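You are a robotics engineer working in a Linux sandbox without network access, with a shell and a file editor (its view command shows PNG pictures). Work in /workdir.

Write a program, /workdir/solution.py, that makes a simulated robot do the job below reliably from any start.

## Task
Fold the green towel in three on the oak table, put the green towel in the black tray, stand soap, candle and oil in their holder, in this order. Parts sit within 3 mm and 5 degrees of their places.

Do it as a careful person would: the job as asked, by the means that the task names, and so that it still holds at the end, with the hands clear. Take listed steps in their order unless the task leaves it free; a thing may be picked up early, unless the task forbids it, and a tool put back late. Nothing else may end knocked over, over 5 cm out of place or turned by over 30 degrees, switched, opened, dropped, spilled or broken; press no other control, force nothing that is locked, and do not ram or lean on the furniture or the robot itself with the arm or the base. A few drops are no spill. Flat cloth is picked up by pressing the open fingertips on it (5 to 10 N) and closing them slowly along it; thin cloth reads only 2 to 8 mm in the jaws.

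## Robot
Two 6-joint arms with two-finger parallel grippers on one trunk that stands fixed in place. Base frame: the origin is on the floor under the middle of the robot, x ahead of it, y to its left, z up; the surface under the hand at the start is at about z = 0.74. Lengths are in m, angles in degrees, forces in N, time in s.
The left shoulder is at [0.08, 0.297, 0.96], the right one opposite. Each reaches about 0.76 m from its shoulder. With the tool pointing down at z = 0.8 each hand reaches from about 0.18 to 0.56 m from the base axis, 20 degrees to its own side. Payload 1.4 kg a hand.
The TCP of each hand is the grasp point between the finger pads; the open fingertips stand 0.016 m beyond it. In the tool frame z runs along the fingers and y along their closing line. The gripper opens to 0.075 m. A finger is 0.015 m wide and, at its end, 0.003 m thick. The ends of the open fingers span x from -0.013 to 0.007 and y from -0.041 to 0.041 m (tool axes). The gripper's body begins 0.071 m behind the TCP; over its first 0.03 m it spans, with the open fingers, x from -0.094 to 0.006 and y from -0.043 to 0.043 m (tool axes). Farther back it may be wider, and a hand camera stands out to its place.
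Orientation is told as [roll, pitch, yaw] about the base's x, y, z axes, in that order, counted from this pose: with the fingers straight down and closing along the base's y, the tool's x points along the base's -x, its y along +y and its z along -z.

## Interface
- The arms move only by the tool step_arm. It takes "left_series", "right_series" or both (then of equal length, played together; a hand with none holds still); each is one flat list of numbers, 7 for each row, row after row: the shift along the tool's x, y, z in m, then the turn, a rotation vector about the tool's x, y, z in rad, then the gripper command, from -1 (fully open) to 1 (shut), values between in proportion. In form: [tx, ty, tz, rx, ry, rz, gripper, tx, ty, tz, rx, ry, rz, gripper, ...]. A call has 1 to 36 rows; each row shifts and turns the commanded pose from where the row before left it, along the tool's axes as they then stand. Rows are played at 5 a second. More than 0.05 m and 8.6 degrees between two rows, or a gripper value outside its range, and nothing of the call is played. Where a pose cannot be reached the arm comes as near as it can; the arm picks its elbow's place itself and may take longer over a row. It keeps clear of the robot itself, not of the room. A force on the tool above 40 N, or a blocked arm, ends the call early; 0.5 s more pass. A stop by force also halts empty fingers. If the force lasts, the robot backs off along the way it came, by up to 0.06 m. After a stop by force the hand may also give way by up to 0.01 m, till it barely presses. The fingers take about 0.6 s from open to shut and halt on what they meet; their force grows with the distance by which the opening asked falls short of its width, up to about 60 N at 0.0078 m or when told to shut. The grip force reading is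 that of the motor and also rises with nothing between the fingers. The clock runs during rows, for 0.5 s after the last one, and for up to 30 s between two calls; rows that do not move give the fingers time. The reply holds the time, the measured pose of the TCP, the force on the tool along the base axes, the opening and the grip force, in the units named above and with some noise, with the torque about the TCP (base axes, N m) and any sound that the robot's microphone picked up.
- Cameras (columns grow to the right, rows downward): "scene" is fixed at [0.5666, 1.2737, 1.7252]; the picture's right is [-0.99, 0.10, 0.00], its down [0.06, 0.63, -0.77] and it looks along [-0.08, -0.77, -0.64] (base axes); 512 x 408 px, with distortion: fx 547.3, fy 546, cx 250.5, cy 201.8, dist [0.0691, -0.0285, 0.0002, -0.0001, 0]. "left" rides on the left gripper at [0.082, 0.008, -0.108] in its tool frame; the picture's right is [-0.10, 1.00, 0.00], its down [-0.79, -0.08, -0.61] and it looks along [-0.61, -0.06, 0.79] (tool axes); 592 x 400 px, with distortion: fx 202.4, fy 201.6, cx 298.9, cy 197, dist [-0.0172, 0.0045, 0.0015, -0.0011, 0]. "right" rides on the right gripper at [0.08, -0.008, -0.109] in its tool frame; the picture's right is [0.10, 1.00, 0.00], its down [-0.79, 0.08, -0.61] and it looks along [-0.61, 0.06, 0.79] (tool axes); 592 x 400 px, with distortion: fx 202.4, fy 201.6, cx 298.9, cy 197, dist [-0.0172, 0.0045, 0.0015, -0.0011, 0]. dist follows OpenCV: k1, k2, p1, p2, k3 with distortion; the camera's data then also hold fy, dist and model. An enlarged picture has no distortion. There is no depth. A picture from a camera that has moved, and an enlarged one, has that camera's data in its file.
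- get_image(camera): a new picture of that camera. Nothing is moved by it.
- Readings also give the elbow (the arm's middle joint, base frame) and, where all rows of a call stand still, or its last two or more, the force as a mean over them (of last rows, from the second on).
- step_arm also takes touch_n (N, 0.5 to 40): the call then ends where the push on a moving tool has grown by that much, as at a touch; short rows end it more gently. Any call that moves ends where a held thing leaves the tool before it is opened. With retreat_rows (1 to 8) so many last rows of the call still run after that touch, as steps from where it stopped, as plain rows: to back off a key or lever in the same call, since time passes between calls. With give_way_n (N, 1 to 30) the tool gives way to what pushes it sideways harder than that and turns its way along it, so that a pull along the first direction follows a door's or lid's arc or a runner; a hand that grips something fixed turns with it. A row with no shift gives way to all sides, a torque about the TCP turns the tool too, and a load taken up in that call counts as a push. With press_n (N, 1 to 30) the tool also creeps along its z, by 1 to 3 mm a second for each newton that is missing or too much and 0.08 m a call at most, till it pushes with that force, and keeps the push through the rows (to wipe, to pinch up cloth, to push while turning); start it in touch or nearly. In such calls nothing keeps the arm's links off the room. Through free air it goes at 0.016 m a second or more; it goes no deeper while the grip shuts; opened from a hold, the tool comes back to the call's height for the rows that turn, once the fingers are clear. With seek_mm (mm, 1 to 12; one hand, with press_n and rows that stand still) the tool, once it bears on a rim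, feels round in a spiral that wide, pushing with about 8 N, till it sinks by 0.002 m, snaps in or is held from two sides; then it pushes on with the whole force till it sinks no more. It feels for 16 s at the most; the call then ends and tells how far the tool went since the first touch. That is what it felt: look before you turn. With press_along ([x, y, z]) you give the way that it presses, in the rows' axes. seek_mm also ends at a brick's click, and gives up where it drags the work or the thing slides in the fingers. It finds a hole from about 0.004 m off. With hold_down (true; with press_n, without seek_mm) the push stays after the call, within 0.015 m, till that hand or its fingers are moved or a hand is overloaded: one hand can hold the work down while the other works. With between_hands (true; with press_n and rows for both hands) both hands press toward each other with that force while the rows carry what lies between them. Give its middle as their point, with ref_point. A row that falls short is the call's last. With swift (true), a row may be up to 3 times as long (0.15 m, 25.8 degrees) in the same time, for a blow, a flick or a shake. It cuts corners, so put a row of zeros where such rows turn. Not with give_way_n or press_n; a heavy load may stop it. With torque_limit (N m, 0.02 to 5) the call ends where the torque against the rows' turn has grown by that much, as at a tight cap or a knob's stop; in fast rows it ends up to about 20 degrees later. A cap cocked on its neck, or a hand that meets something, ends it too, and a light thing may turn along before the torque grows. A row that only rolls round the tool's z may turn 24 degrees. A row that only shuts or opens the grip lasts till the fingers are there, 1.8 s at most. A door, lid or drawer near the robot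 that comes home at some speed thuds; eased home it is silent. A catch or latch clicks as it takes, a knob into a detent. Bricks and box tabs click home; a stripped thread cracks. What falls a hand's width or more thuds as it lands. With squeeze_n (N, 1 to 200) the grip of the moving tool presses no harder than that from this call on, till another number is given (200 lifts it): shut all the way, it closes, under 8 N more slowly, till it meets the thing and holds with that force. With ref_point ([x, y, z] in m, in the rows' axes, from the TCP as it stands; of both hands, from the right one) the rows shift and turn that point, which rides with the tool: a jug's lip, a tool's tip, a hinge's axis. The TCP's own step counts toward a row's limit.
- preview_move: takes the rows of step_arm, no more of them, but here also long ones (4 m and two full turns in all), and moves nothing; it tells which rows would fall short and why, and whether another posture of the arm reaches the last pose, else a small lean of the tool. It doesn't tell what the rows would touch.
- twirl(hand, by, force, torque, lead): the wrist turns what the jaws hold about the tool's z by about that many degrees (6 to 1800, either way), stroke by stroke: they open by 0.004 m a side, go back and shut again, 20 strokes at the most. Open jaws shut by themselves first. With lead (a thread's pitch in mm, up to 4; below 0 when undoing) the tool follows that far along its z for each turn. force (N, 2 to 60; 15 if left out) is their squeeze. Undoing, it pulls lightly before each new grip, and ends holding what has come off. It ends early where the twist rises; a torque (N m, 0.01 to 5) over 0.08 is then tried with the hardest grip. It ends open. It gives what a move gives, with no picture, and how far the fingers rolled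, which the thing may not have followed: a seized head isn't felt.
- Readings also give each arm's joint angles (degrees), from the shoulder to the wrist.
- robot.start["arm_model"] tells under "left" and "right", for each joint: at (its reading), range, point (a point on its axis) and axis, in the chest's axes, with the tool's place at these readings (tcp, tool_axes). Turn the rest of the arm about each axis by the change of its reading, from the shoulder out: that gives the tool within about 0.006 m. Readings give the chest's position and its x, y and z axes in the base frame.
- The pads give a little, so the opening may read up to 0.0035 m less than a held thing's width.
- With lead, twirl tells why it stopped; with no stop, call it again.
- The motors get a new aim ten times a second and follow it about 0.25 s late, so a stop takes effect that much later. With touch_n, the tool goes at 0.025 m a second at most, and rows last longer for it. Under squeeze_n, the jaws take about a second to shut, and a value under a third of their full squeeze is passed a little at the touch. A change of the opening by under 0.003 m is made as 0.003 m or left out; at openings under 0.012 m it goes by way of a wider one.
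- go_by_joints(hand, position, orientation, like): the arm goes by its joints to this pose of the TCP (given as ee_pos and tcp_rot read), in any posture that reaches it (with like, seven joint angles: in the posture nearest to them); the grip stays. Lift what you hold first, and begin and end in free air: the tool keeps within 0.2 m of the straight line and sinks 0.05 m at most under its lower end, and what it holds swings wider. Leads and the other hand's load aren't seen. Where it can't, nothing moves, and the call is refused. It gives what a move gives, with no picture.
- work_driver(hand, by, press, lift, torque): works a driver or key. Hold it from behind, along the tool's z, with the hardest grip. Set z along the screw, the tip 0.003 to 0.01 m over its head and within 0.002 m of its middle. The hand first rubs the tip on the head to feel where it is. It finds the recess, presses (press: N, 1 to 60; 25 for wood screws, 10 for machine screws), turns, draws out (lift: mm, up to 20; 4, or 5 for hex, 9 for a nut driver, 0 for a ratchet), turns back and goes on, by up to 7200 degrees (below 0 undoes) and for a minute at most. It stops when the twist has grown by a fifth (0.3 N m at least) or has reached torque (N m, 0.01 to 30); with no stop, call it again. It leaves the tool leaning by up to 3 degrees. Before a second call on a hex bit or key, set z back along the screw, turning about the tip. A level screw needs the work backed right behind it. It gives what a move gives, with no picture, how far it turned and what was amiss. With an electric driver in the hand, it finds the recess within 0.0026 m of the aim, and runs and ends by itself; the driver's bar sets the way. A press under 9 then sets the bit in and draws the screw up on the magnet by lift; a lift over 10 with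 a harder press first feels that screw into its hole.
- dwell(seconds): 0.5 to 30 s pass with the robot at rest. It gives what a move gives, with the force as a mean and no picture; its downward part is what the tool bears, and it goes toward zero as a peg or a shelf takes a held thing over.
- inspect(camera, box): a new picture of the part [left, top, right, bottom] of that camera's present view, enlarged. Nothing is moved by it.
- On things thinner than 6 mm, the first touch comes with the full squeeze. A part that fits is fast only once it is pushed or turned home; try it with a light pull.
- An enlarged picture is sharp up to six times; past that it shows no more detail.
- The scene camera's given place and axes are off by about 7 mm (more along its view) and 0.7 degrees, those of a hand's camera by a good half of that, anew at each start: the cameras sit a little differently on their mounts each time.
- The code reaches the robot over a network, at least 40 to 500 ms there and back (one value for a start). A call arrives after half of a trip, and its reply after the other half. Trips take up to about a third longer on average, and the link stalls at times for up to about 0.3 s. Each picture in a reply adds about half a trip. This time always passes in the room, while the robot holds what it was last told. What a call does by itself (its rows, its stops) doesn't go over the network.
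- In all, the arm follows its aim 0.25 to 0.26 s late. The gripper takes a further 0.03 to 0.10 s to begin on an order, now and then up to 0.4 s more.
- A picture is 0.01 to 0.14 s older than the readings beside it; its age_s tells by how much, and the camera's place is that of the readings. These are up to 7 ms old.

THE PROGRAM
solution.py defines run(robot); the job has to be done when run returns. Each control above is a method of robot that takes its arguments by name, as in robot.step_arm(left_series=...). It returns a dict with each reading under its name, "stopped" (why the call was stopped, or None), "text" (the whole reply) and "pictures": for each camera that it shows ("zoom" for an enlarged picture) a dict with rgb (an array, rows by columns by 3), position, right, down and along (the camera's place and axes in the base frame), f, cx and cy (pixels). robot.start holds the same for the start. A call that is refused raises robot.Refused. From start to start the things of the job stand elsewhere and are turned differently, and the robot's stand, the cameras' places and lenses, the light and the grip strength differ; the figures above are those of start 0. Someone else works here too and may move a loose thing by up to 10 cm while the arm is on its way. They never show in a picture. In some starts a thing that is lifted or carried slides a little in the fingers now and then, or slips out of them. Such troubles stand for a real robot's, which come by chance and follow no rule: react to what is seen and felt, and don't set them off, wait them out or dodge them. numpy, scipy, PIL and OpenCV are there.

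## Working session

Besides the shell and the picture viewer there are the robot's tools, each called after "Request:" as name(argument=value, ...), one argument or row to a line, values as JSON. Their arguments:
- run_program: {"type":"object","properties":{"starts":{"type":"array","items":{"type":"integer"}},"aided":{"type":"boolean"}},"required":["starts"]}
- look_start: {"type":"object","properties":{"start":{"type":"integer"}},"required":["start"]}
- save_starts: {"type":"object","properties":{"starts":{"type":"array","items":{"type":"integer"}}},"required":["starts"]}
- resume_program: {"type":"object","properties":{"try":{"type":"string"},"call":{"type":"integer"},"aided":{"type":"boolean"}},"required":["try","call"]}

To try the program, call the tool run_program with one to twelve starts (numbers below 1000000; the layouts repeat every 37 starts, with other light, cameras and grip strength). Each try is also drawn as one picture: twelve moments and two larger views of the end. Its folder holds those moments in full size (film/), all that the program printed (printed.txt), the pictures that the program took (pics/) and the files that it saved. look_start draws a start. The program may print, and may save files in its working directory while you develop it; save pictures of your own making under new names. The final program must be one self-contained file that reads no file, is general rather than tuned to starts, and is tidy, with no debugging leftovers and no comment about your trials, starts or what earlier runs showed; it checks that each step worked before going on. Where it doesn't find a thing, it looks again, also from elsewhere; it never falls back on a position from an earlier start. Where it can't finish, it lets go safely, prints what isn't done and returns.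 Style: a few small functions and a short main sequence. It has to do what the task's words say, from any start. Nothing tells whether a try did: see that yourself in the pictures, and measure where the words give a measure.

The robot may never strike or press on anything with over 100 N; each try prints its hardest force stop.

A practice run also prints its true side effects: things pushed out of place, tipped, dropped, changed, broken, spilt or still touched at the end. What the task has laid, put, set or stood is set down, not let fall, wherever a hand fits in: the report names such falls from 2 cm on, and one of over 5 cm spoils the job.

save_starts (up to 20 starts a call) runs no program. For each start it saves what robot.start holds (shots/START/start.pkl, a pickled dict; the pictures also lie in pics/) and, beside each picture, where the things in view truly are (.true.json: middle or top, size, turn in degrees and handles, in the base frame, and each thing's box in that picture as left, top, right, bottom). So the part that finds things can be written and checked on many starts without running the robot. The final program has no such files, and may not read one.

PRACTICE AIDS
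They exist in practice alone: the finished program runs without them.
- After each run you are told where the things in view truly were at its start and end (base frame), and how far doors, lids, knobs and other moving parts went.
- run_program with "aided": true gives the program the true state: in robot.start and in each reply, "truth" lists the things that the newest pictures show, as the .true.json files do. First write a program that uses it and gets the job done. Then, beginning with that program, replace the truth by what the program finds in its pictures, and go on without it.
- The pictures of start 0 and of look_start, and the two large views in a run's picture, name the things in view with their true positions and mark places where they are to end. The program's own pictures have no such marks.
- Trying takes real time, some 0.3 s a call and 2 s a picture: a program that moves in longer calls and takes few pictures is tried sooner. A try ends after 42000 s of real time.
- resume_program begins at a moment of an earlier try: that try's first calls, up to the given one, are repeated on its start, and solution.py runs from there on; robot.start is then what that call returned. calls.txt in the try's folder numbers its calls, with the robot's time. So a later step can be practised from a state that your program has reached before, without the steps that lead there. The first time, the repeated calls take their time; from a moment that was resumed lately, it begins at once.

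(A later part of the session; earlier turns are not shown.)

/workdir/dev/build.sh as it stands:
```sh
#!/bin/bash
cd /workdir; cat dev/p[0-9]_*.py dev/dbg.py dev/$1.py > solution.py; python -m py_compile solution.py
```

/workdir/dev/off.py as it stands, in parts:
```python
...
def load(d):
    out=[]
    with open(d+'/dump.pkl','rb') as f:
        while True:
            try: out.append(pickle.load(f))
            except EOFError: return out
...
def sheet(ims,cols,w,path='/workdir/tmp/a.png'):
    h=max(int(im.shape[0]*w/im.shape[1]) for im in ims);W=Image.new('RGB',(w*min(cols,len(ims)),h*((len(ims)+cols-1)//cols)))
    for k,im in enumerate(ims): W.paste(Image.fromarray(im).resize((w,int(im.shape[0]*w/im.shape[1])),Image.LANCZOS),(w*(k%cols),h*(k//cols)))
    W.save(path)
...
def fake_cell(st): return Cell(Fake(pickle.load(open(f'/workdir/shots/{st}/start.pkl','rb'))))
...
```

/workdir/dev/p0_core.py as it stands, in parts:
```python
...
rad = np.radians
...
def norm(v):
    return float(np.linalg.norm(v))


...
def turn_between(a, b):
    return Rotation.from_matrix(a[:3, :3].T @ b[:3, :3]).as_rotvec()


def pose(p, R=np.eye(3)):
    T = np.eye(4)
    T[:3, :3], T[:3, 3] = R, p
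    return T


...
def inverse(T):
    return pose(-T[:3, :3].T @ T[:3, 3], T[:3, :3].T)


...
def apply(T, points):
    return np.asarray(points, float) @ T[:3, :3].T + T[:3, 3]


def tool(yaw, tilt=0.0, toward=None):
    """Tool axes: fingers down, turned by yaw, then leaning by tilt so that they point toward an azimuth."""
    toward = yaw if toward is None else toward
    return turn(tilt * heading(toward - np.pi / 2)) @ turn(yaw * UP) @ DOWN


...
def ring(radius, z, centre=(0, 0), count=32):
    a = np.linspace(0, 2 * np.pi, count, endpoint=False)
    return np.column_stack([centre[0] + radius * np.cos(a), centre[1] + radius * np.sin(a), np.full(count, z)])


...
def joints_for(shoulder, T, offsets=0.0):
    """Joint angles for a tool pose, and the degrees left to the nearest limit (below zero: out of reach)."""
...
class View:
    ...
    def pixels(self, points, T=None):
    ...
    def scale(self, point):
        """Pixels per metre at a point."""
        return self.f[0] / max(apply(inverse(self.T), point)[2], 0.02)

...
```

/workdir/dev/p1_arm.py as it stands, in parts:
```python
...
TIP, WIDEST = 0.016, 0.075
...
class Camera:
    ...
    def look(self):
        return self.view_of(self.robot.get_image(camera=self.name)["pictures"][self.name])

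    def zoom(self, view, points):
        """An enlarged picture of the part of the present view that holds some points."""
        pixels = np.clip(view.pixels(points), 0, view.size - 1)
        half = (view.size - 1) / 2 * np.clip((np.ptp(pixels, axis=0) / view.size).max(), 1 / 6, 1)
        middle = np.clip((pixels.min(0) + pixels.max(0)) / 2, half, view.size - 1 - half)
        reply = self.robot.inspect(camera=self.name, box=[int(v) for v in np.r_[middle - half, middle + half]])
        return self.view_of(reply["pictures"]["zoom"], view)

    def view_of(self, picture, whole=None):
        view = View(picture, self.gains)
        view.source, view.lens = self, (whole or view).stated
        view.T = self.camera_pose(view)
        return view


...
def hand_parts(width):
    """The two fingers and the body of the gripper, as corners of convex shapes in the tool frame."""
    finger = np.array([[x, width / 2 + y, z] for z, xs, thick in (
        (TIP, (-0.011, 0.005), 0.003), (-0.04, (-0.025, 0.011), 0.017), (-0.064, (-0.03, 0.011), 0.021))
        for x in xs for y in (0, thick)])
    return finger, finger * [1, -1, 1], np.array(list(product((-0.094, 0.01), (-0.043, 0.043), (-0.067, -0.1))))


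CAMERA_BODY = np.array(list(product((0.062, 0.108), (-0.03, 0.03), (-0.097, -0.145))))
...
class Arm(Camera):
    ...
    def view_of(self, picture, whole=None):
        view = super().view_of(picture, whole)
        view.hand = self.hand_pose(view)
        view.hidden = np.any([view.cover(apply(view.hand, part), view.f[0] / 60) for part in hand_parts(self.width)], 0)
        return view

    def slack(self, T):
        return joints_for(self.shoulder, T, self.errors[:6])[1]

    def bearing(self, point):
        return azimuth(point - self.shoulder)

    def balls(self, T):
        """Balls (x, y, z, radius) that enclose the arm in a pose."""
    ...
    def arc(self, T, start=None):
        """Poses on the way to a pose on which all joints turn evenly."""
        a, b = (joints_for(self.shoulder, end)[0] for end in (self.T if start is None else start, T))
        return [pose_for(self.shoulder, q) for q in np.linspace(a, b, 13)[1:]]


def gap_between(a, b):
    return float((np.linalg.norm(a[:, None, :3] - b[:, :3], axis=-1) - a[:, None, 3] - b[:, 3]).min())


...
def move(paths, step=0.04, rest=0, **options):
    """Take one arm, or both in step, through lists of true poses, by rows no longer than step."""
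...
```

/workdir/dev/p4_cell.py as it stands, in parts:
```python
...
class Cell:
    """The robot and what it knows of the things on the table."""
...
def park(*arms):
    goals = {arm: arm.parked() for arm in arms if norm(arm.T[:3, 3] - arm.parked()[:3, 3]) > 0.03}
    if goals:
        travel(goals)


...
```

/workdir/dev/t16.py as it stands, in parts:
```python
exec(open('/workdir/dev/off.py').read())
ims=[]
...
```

View /workdir/runs/018_start12/film.png

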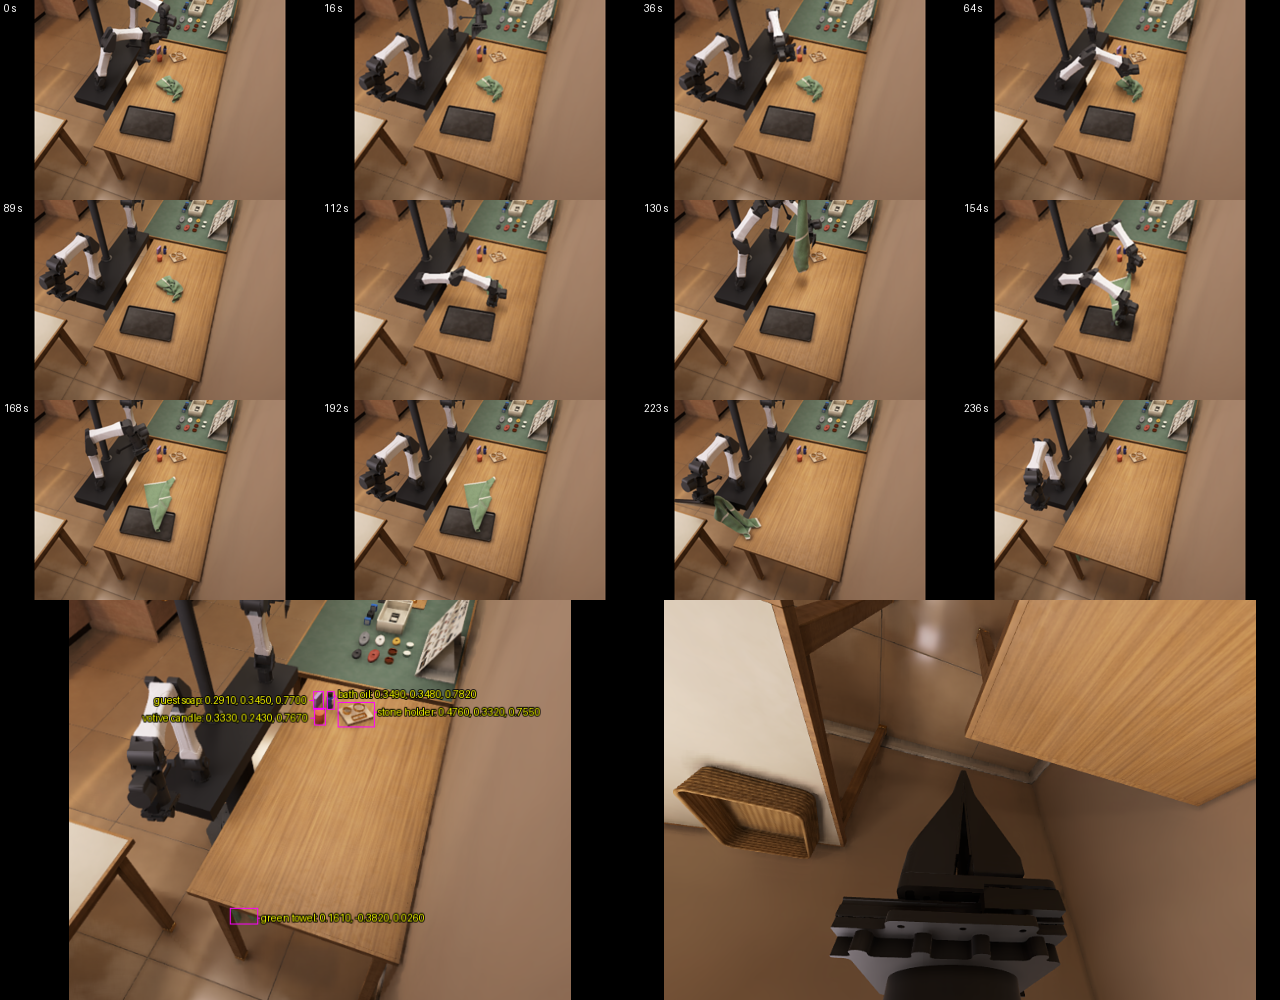

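```bash
cd /workdir && for s in 12 16 19 26 28; do echo == $s; grep -E '^  #|FAILED' runs/018_start$s/log.txt | grep -B2 'did not get' | grep -v '^--' | cut -c1-125 | head -9; done; grep -n "def step_arm\|preview" -r dev/*.py | head; grep -rh -i "fall short\|fell short\|falls short" runs/00[2-9]*/log.txt runs/01[01]*/log.txt | cut -c1-300 | sort | uniq -c | sort -rn | head -8
```

```text
== 12
  #91 t=177/331 L36 [0.515 0.049 0.821] w45.6 F[ 2 -1 -2]   
  #92 t=178/332 L8 [0.513 0.049 0.819] w45.6 F[-3  2  2]   
FAILED towel the left hand did not get where it was sent ['towel', 'zigzag', 'pinch_edge', 'pinch_tip', 'pinch', 'move']
  #106 t=207/380 R5 [ 0.564 -0.289  0.77 ] w10.5 F[ 1  0 -4]   
  #107 t=213/409 R26 [ 0.42  -0.015  1.45 ] w7.5 F[ -3  -3 -14]   
FAILED towel the right hand did not get where it was sent ['towel', 'lift_heap', 'carry', 'move']
  #110 t=215/418 L4 [0.021 0.556 1.038] w74.7 F[0 0 0]   
  #111 t=218/430 R21 [ 0.443 -0.028  1.177] w7.8 F[-1  0 -4]   
FAILED drop the right hand did not get where it was sent ['drop', 'carry', 'move']
== 16
  #85 t=166/344 L6 [ 0.426 -0.054  0.964] w2.3 F[ 0 -1  0]   
  #87 t=173/385 L31 [ 0.421 -0.003  1.442] w2.7 F[ 2 -1 -4] R31 [ 0.428 -0.116  1.224] w4.3 F[0 0 8]   
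FAILED towel the left hand did not get where it was sent ['towel', 'take_diagonal', 'swap', 'carry', 'move']
  #92 t=185/431 R29 [ 0.015 -0.52   1.028] w74.9 F[ 0 -2  2]   
  #93 t=190/447 L20 [0.355 0.028 0.835] w1.6 F[ 2 -3 -1]   
FAILED drop the left hand did not get where it was sent ['drop', 'carry', 'move']
== 19
  #95 t=182/365 L5 [0.516 0.05  0.773] w5.3 F[0 0 0]   
  #96 t=184/374 R10 [ 0.391 -0.064  0.878] w45.6 F[-1  0  1]   
FAILED towel the right hand did not get where it was sent ['towel', 'zigzag', 'pinch_edge', 'pinch_tip', 'travel', 'move']
  #207 t=391/1054 L5 [0.471 0.137 0.773] w4.7 F[ 1 -1 -2]   
  #208 t=393/1062 R9 [0.311 0.015 0.908] w46.5 F[-4 -4 -1]   
FAILED towel the right hand did not get where it was sent ['towel', 'zigzag', 'pinch_edge', 'pinch_tip', 'travel', 'move']
  #279 t=532/1512 L11 [0.351 0.083 0.79 ] w4.7 F[  4 -13   0] R11 [ 0.359 -0.099  0.776] w3.7 F[ 0 14  3]   ['the left forear
  #282 t=533/1518 L18 [0.355 0.081 0.805] w4.7 F[ 0 -9  0] R18 [ 0.361 -0.101  0.795] w3.7 F[-4  8 -2]   ['the right forearm 
FAILED towel the left hand did not get where it was sent ['towel', 'zigzag', 'lead_edge', 'carry', 'move']
== 26
  #243 t=396/1267 R5 [0.342 0.033 0.776] w4.2 F[ 1  2 -2]   
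  #244 t=397/1271 L22 [0.496 0.126 0.796] w4.3 F[ 4 -2 -1] R22 [ 0.37  -0.013  0.82 ] w4.2 F[ 0  1 -2]   
FAILED towel the left hand did not get where it was sent ['towel', 'zigzag', 'lead_edge', 'carry', 'move']
  #248 t=405/1293 L4 [0.496 0.127 0.797] w75.0 F[-1 -1  0]   
  #249 t=406/1296 L28 [0.495 0.128 0.851] w75.0 F[-1  0 -2]   
FAILED drop the left hand did not get where it was sent ['drop', 'park', 'travel', 'move']
== 28
  #95 t=177/341 L5 [0.51  0.088 0.772] w4.9 F[ 1 -1 -1]   
  #96 t=179/352 R9 [ 0.399 -0.033  0.905] w46.0 F[-2 -1  0]   
FAILED towel the right hand did not get where it was sent ['towel', 'zigzag', 'pinch_edge', 'pinch_tip', 'travel', 'move']
  #142 t=288/686 L5 [0.482 0.064 0.774] w5.2 F[ 6 -5 -2]   
  #143 t=291/694 R10 [ 0.427 -0.055  0.907] w46.0 F[-6 -4 -1]   
FAILED towel the right hand did not get where it was sent ['towel', 'zigzag', 'pinch_edge', 'pinch_tip', 'travel', 'move']
```

```bash
cd /workdir && grep -rhE "^  #" runs/01[5-8]*/log.txt | grep -oE "\['.*'\]$" | sed -E 's/[0-9]+(\.[0-9]+)?/N/g' | cut -c1-330 | sort | uniq -c | sort -rn | head; grep -E "#(279|282) " runs/018_start19/log.txt; cat runs/018_start19/printed.txt | head -20 | cut -c1-300; sed -n 1,12p dev/exp.py; grep -n "text" dev/exp.py
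```

```text
     21 ['stops so far: N, the hardest at N N']
      3 ['the left tool went since the first touch: [-N, N, N]']
      2 ['the right forearm leant on something, up to N N']
      2 ['the left tool went since the first touch: [N, N, -N]']
      2 ['the left tool went since the first touch: [N, -N, -N]']
      2 ['the left tool went since the first touch: [-N, -N, -N]']
      2 ['the left forearm leant on something, up to N N']
      1 ['the left tool went since the first touch: [N, -N, N]']
      1 ['the left tool went since the first touch: [-N, N, -N]', 'stops so far: N, the hardest at N N']
      1 ['the left forearm leant on something, up to N N', 'stops so far: N']
  #279 t=532/1512 L11 [0.351 0.083 0.79 ] w4.7 F[  4 -13   0] R11 [ 0.359 -0.099  0.776] w3.7 F[ 0 14  3]   ['the left forearm leant on something, up to 6 N']
  #282 t=533/1518 L18 [0.355 0.081 0.805] w4.7 F[ 0 -9  0] R18 [ 0.361 -0.101  0.795] w3.7 F[-4  8 -2]   ['the right forearm leant on something, up to 10 N']
EXC

import time, pickle, sys, traceback
np.set_printoptions(precision=4, suppress=True, linewidth=200)
def rot_of(rpy): return Rotation.from_euler('xyz', rpy, degrees=True).as_matrix() @ DOWN
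rad = np.radians
class H:
    def __init__(s, robot, name):
        s.robot, s.name = robot, name
        s.sync(robot.start); s.g = 1 if robot.start[name + '_grip_force'] > 5 else 1 - 2 * min(robot.start[name + '_grip_width'] / 0.075, 1)
    def sync(s, r):
        s.p = np.array(r[s.name + '_ee_pos']); s.R = rot_of(r[s.name + '_tcp_rot'])
    def count(s, p, R=None, step=0.03):
32:        print(s.name, 'cmd', s.p, 'got', r[s.name + '_ee_pos'], 'rerr %.1f' % np.degrees(np.linalg.norm(turn_between(s.R, rot_of(r[s.name + '_tcp_rot'])))), 'F', r[s.name + '_ft_force'], 'w', r[s.name + '_grip_width'], r[s.name + '_grip_force'], (r['stopped'] or '')[:70], 't', r['time'], 'real %.1f' % (time.time() - t), [l for l in r['text'].split('\n') if not l.startswith(('left', 'right', 'chest', 'time', 'stopped'))])
99:    DUMP.append((tag, {k: v for k, v in r.items() if k != 'text'}))
```

```bash
cd /workdir && cat > dev/x7.py <<'E'
def row(arm, T): return [float(v) for v in [*apply(inverse(arm.read), T[:3, 3]), *turn_between(arm.read, T), 1 - 2 * 0.045 / WIDEST]]
def experiment(robot):
    cell = Cell(robot); cell.extra = {}; L, R = cell.arms
    rng = np.random.default_rng(1); out = []
    park(L, R)
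    def rand(arm, lo, hi, tilt=50, twist=110):
        while True:
            p = rng.uniform(lo, hi); b = arm.bearing(p)
            T = pose(p, tool(b + rad(rng.uniform(-twist, twist)), rad(rng.uniform(-15, tilt)), b + rad(rng.uniform(-60, 60))))
            if arm.slack(T) > -4: return T
    def ask(goals):
        rows = {}
        for arm, T in goals.items():
            last, rows[arm.name + '_series'] = arm.read, []
            for U in arm.arc(T, arm.read)[3::4][:-1] + [T]:
                rows[arm.name + '_series'] += [float(v) for v in [*apply(inverse(last), U[:3, 3]), *turn_between(last, U), -0.2]]; last = U
        try: r = robot.r.preview_move(**rows)
        except robot.Refused as e: r = {'text': 'REFUSED ' + str(e)}
        out.append(({a.name: T for a, T in goals.items()}, {a.name: a.read for a in cell.arms}, {k: v for k, v in r.items() if k != 'pictures'}))
    for i in range(250): ask({L: rand(L, [0.15, -0.3, 0.76], [0.75, 0.6, 1.0], 70)})
    for i in range(100): ask({L: rand(L, [0.2, -0.2, 1.0], [0.6, 0.4, 1.5], 110)})
    for i in range(500):
        a = rand(L, [0.25, -0.15, 0.76], [0.58, 0.25, 0.9], 35)
        ask({L: a, R: rand(R, a[:3, 3] + [-0.22, -0.3, -0.0], a[:3, 3] + [0.1, -0.08, 0.08], 25)})
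    pickle.dump(out, open('previews.pkl', 'wb'))
    move({L: L.arc(pose([0.4, 0.2, 0.9], tool(0)))}, rest=2); v = cell.scene.look(); z = cell.scene.zoom(v, L.T[:3, 3] + [0, 0, 0.12] + ring(0.2, 0))
    pickle.dump((z.rgb, z.T, z.f, z.c, L.T), open('hand.pkl', 'wb'))
E
dev/build.sh x7
```

```text
(no output)
```

Request:
run_program(
  starts=[24],
)

```text
start 24: the program ran to its end; ended at 65 s after 854 calls; force stops 0; side effects: none; picture: runs/019_start24/film.png
truly, at the start (base frame, m): green towel middle [0.46, 0.047, 0.766], its own corners [[0.345, 0.109, 0.748], [0.44, 0.112, 0.743], [0.586, -0.03, 0.743], [0.456, 0.113, 0.747]], 20% lying open; oak table top [0.485, 0.07, 0.74], turned 90.0 degrees; guest tray top [0.352, -0.344, 0.745], turned -95.0 degrees; stone holder middle [0.45, 0.545, 0.755], turned 66.0 degrees; guest soap middle [0.367, 0.377, 0.77], turned -162.0 degrees; votive candle middle [0.289, 0.521, 0.767], turned 123.0 degrees; bath oil middle [0.2, 0.476, 0.782], turned 176.0 degrees; black tray middle [0.352, -0.344, 0.751], turned -95.0 degrees
truly, at the end (base frame, m): green towel middle [0.46, 0.047, 0.766], its own corners [[0.345, 0.109, 0.748], [0.44, 0.112, 0.743], [0.586, -0.03, 0.743], [0.456, 0.113, 0.747]], 20% lying open; guest tray top [0.352, -0.344, 0.745], turned -95.0 degrees; stone holder middle [0.45, 0.545, 0.755], turned 66.0 degrees; guest soap middle [0.367, 0.377, 0.77], turned -162.0 degrees; votive candle middle [0.289, 0.521, 0.767], turned 123.0 degrees; bath oil middle [0.2, 0.476, 0.782], turned 176.0 degrees
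```

```bash
cd /workdir && cat > dev/t18.py <<'E'
exec(open('/workdir/dev/off.py').read())
import re,collections
out=pickle.load(open('runs/019_start24/previews.pkl','rb'))
print(out[0][2].keys())
for name,part in (('low',out[:250]),('high',out[250:350]),('two',out[350:])):
    c=collections.Counter(re.sub(r'-?[0-9]+(\.[0-9]+)?','N',o[2]['text'])[:420] for o in part)
    print('==',name,len(c))
    for k,v in c.most_common(4): print(v,repr(k))
E
python dev/t18.py
```

```text
dict_keys(['stopped', 'text', 'every row is in reach'])
== low 4
227 'every row is in reach'
11 "left hand would fall short: row N (row N: the arm would meet the robot's body; short by N m and N degrees; no clear posture reaches the last pose from here)"
11 "left hand would fall short: row N (row N: the arm would meet the robot's body; short by N m and N degrees; no clear posture reaches the last pose from here; it does with the tool turned by [N, N, N] degrees about the base axes)"
1 'left hand would fall short: row N (row N: the arm would meet the other arm; short by N m and N degrees; no clear posture reaches the last pose from here; it does with the tool turned by [N, N, N] degrees about the base axes)'
== high 2
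97 'every row is in reach'
3 'left hand would fall short: row N (row N: joint N at its end (N is at the shoulder); short by N m and N degrees; no clear posture reaches the last pose from here; it does with the tool turned by [N, N, N] degrees about the base axes)'
== two 16
378 'every row is in reach'
39 "right hand would fall short: row N (row N: the arm would meet the robot's body; short by N m and N degrees; no clear posture reaches the last pose from here)"
34 'left hand would fall short: row N (row N: the arm would meet the other arm; short by N m and N degrees; another posture of the arm reaches the last pose)\nright hand would fall short: row N (row N: the arm would meet the other arm; short by N m and N degrees; another posture of the arm reaches the last pose)'
13 "right hand would fall short: row N (row N: the arm would meet the robot's body; short by N m and N degrees; no clear posture reaches the last pose from here; it does with the tool turned by [N, N, N] degrees about the base axes)"
```

```bash
cd /workdir && cat > dev/t18.py <<'E'
exec(open('/workdir/dev/off.py').read())
import re,collections
out=pickle.load(open('runs/019_start24/previews.pkl','rb')); c=fake_cell(24); A={'left':c.left,'right':c.right}
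def verdict(t,n):
    l=[x for x in t.split('\n') if x.startswith(n)]
    if not l: return 'ok',0,0
    m=re.search(r'row (\d): ([^;]*); short by ([\d.]+) m and ([\d.]+)',l[0]); return m.group(2)[-14:],int(m.group(1)),float(m.group(3))
if __name__=='__main__':
    for g,_,r in out[:350]:
        T=g['left']; v=verdict(r['text'],'left'); q,s=joints_for(c.left.shoulder,T)
        if v[0]!='ok' and (T[0,3]>0.24 or 'body' not in v[0]): print(v,T[:3,3],np.degrees(q).round(),round(s),'minx',apply(T,np.vstack(hand_parts(.045)+(CAMERA_BODY,)))[:,0].min().round(3))
    print('ok with least slack',sorted([round(joints_for(c.left.shoulder,g['left'])[1],1) for g,_,r in out[:350] if 'every' in r['text']])[:12])
    rows=[]
    for g,_,r in out[350:]:
        vs=[verdict(r['text'],n) for n in A]
        if any('body' in v[0] or 'end' in v[0] for v in vs): continue
        rows.append((gap_between(c.left.balls(g['left']),c.right.balls(g['right'])),norm(g['left'][:3,3]-g['right'][:3,3]),any(v[0]!='ok' for v in vs)))
    rows=np.array(rows); print('bad gaps',np.sort(rows[rows[:,2]>0,0])[-12:]); print('ok gaps',np.sort(rows[rows[:,2]==0,0])[:25]); print('bad dist',np.sort(rows[rows[:,2]>0,1])[-12:])
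    rgb,T,f,cc,H=pickle.load(open('runs/019_start24/hand.pkl','rb'))
    v=c.scene.view_of(c.robot.start['pictures']['scene']); v.rgb,v.T,v.f,v.c,v.dist=rgb,T,f,cc,np.zeros(5); im=np.ascontiguousarray((np.clip(rgb,0,1)**0.6*255).astype(np.uint8))
    for part in hand_parts(.075)+(CAMERA_BODY,): cv2.polylines(im,[cv2.convexHull(v.pixels(apply(H,part)).astype(np.int32))],True,(0,255,255),1)
    for b in c.left.balls(H): cv2.circle(im,tuple(v.pixels(b[:3]).astype(int)),int(b[3]*v.scale(b[:3])),(255,0,0),1)
    sheet([im],1,700)
E
python dev/t18.py
```

```text
("e robot's body", 3, 0.106) [0.28  0.148 0.784] [-61.  26. 124.  11.  52.  27.] 22 minx 0.099
("e robot's body", 3, 0.052) [0.329 0.049 0.8  ] [-69.  40. 122. -26.  54. -83.] 24 minx 0.193
("e robot's body", 3, 0.018) [ 0.247 -0.208  0.845] [-80.  43.  77.   4.  27. -32.] 60 minx 0.128
(' the other arm', 3, 0.03) [ 0.161 -0.21   0.886] [-92.  45.  62.  30.  50.  20.] 38 minx 0.012
("e robot's body", 3, 0.02) [0.292 0.429 0.786] [ 45.  19. 122.  17. -29. -14.] 24 minx 0.13
("e robot's body", 3, 0.041) [0.273 0.028 0.829] [-71.  25. 147. -61.  28. -81.] -1 minx 0.129
(' the shoulder)', 3, 0.01) [ 0.369 -0.014  1.327] [-31.  -7.  94. -32. -27. 120.] -2 minx 0.201
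(' the shoulder)', 3, 0.107) [0.245 0.111 1.226] [-54.  -5.  39.  91.  14.   3.] -3 minx 0.09
(' the shoulder)', 3, 0.15) [0.335 0.362 1.19 ] [-24.  -5.  78.  91.  66. -71.] -3 minx 0.236
ok with least slack [np.float64(-3.6), np.float64(-2.1), np.float64(-1.0), np.float64(0.1), np.float64(0.2), np.float64(0.3), np.float64(0.8), np.float64(1.2), np.float64(1.2), np.float64(1.3), np.float64(1.3), np.float64(1.5)]
bad gaps [0.012 0.013 0.015 0.015 0.017 0.017 0.019 0.02  0.022 0.033 0.035 0.08 ]
ok gaps [-0.059 -0.052 -0.05  -0.046 -0.046 -0.022 -0.019 -0.016 -0.015 -0.015 -0.015 -0.014 -0.013 -0.013 -0.01  -0.009 -0.009 -0.007 -0.004 -0.004 -0.003 -0.002 -0.001 -0.001 -0.   ]
bad dist [0.211 0.214 0.215 0.217 0.217 0.218 0.221 0.223 0.238 0.239 0.243 0.272]
```

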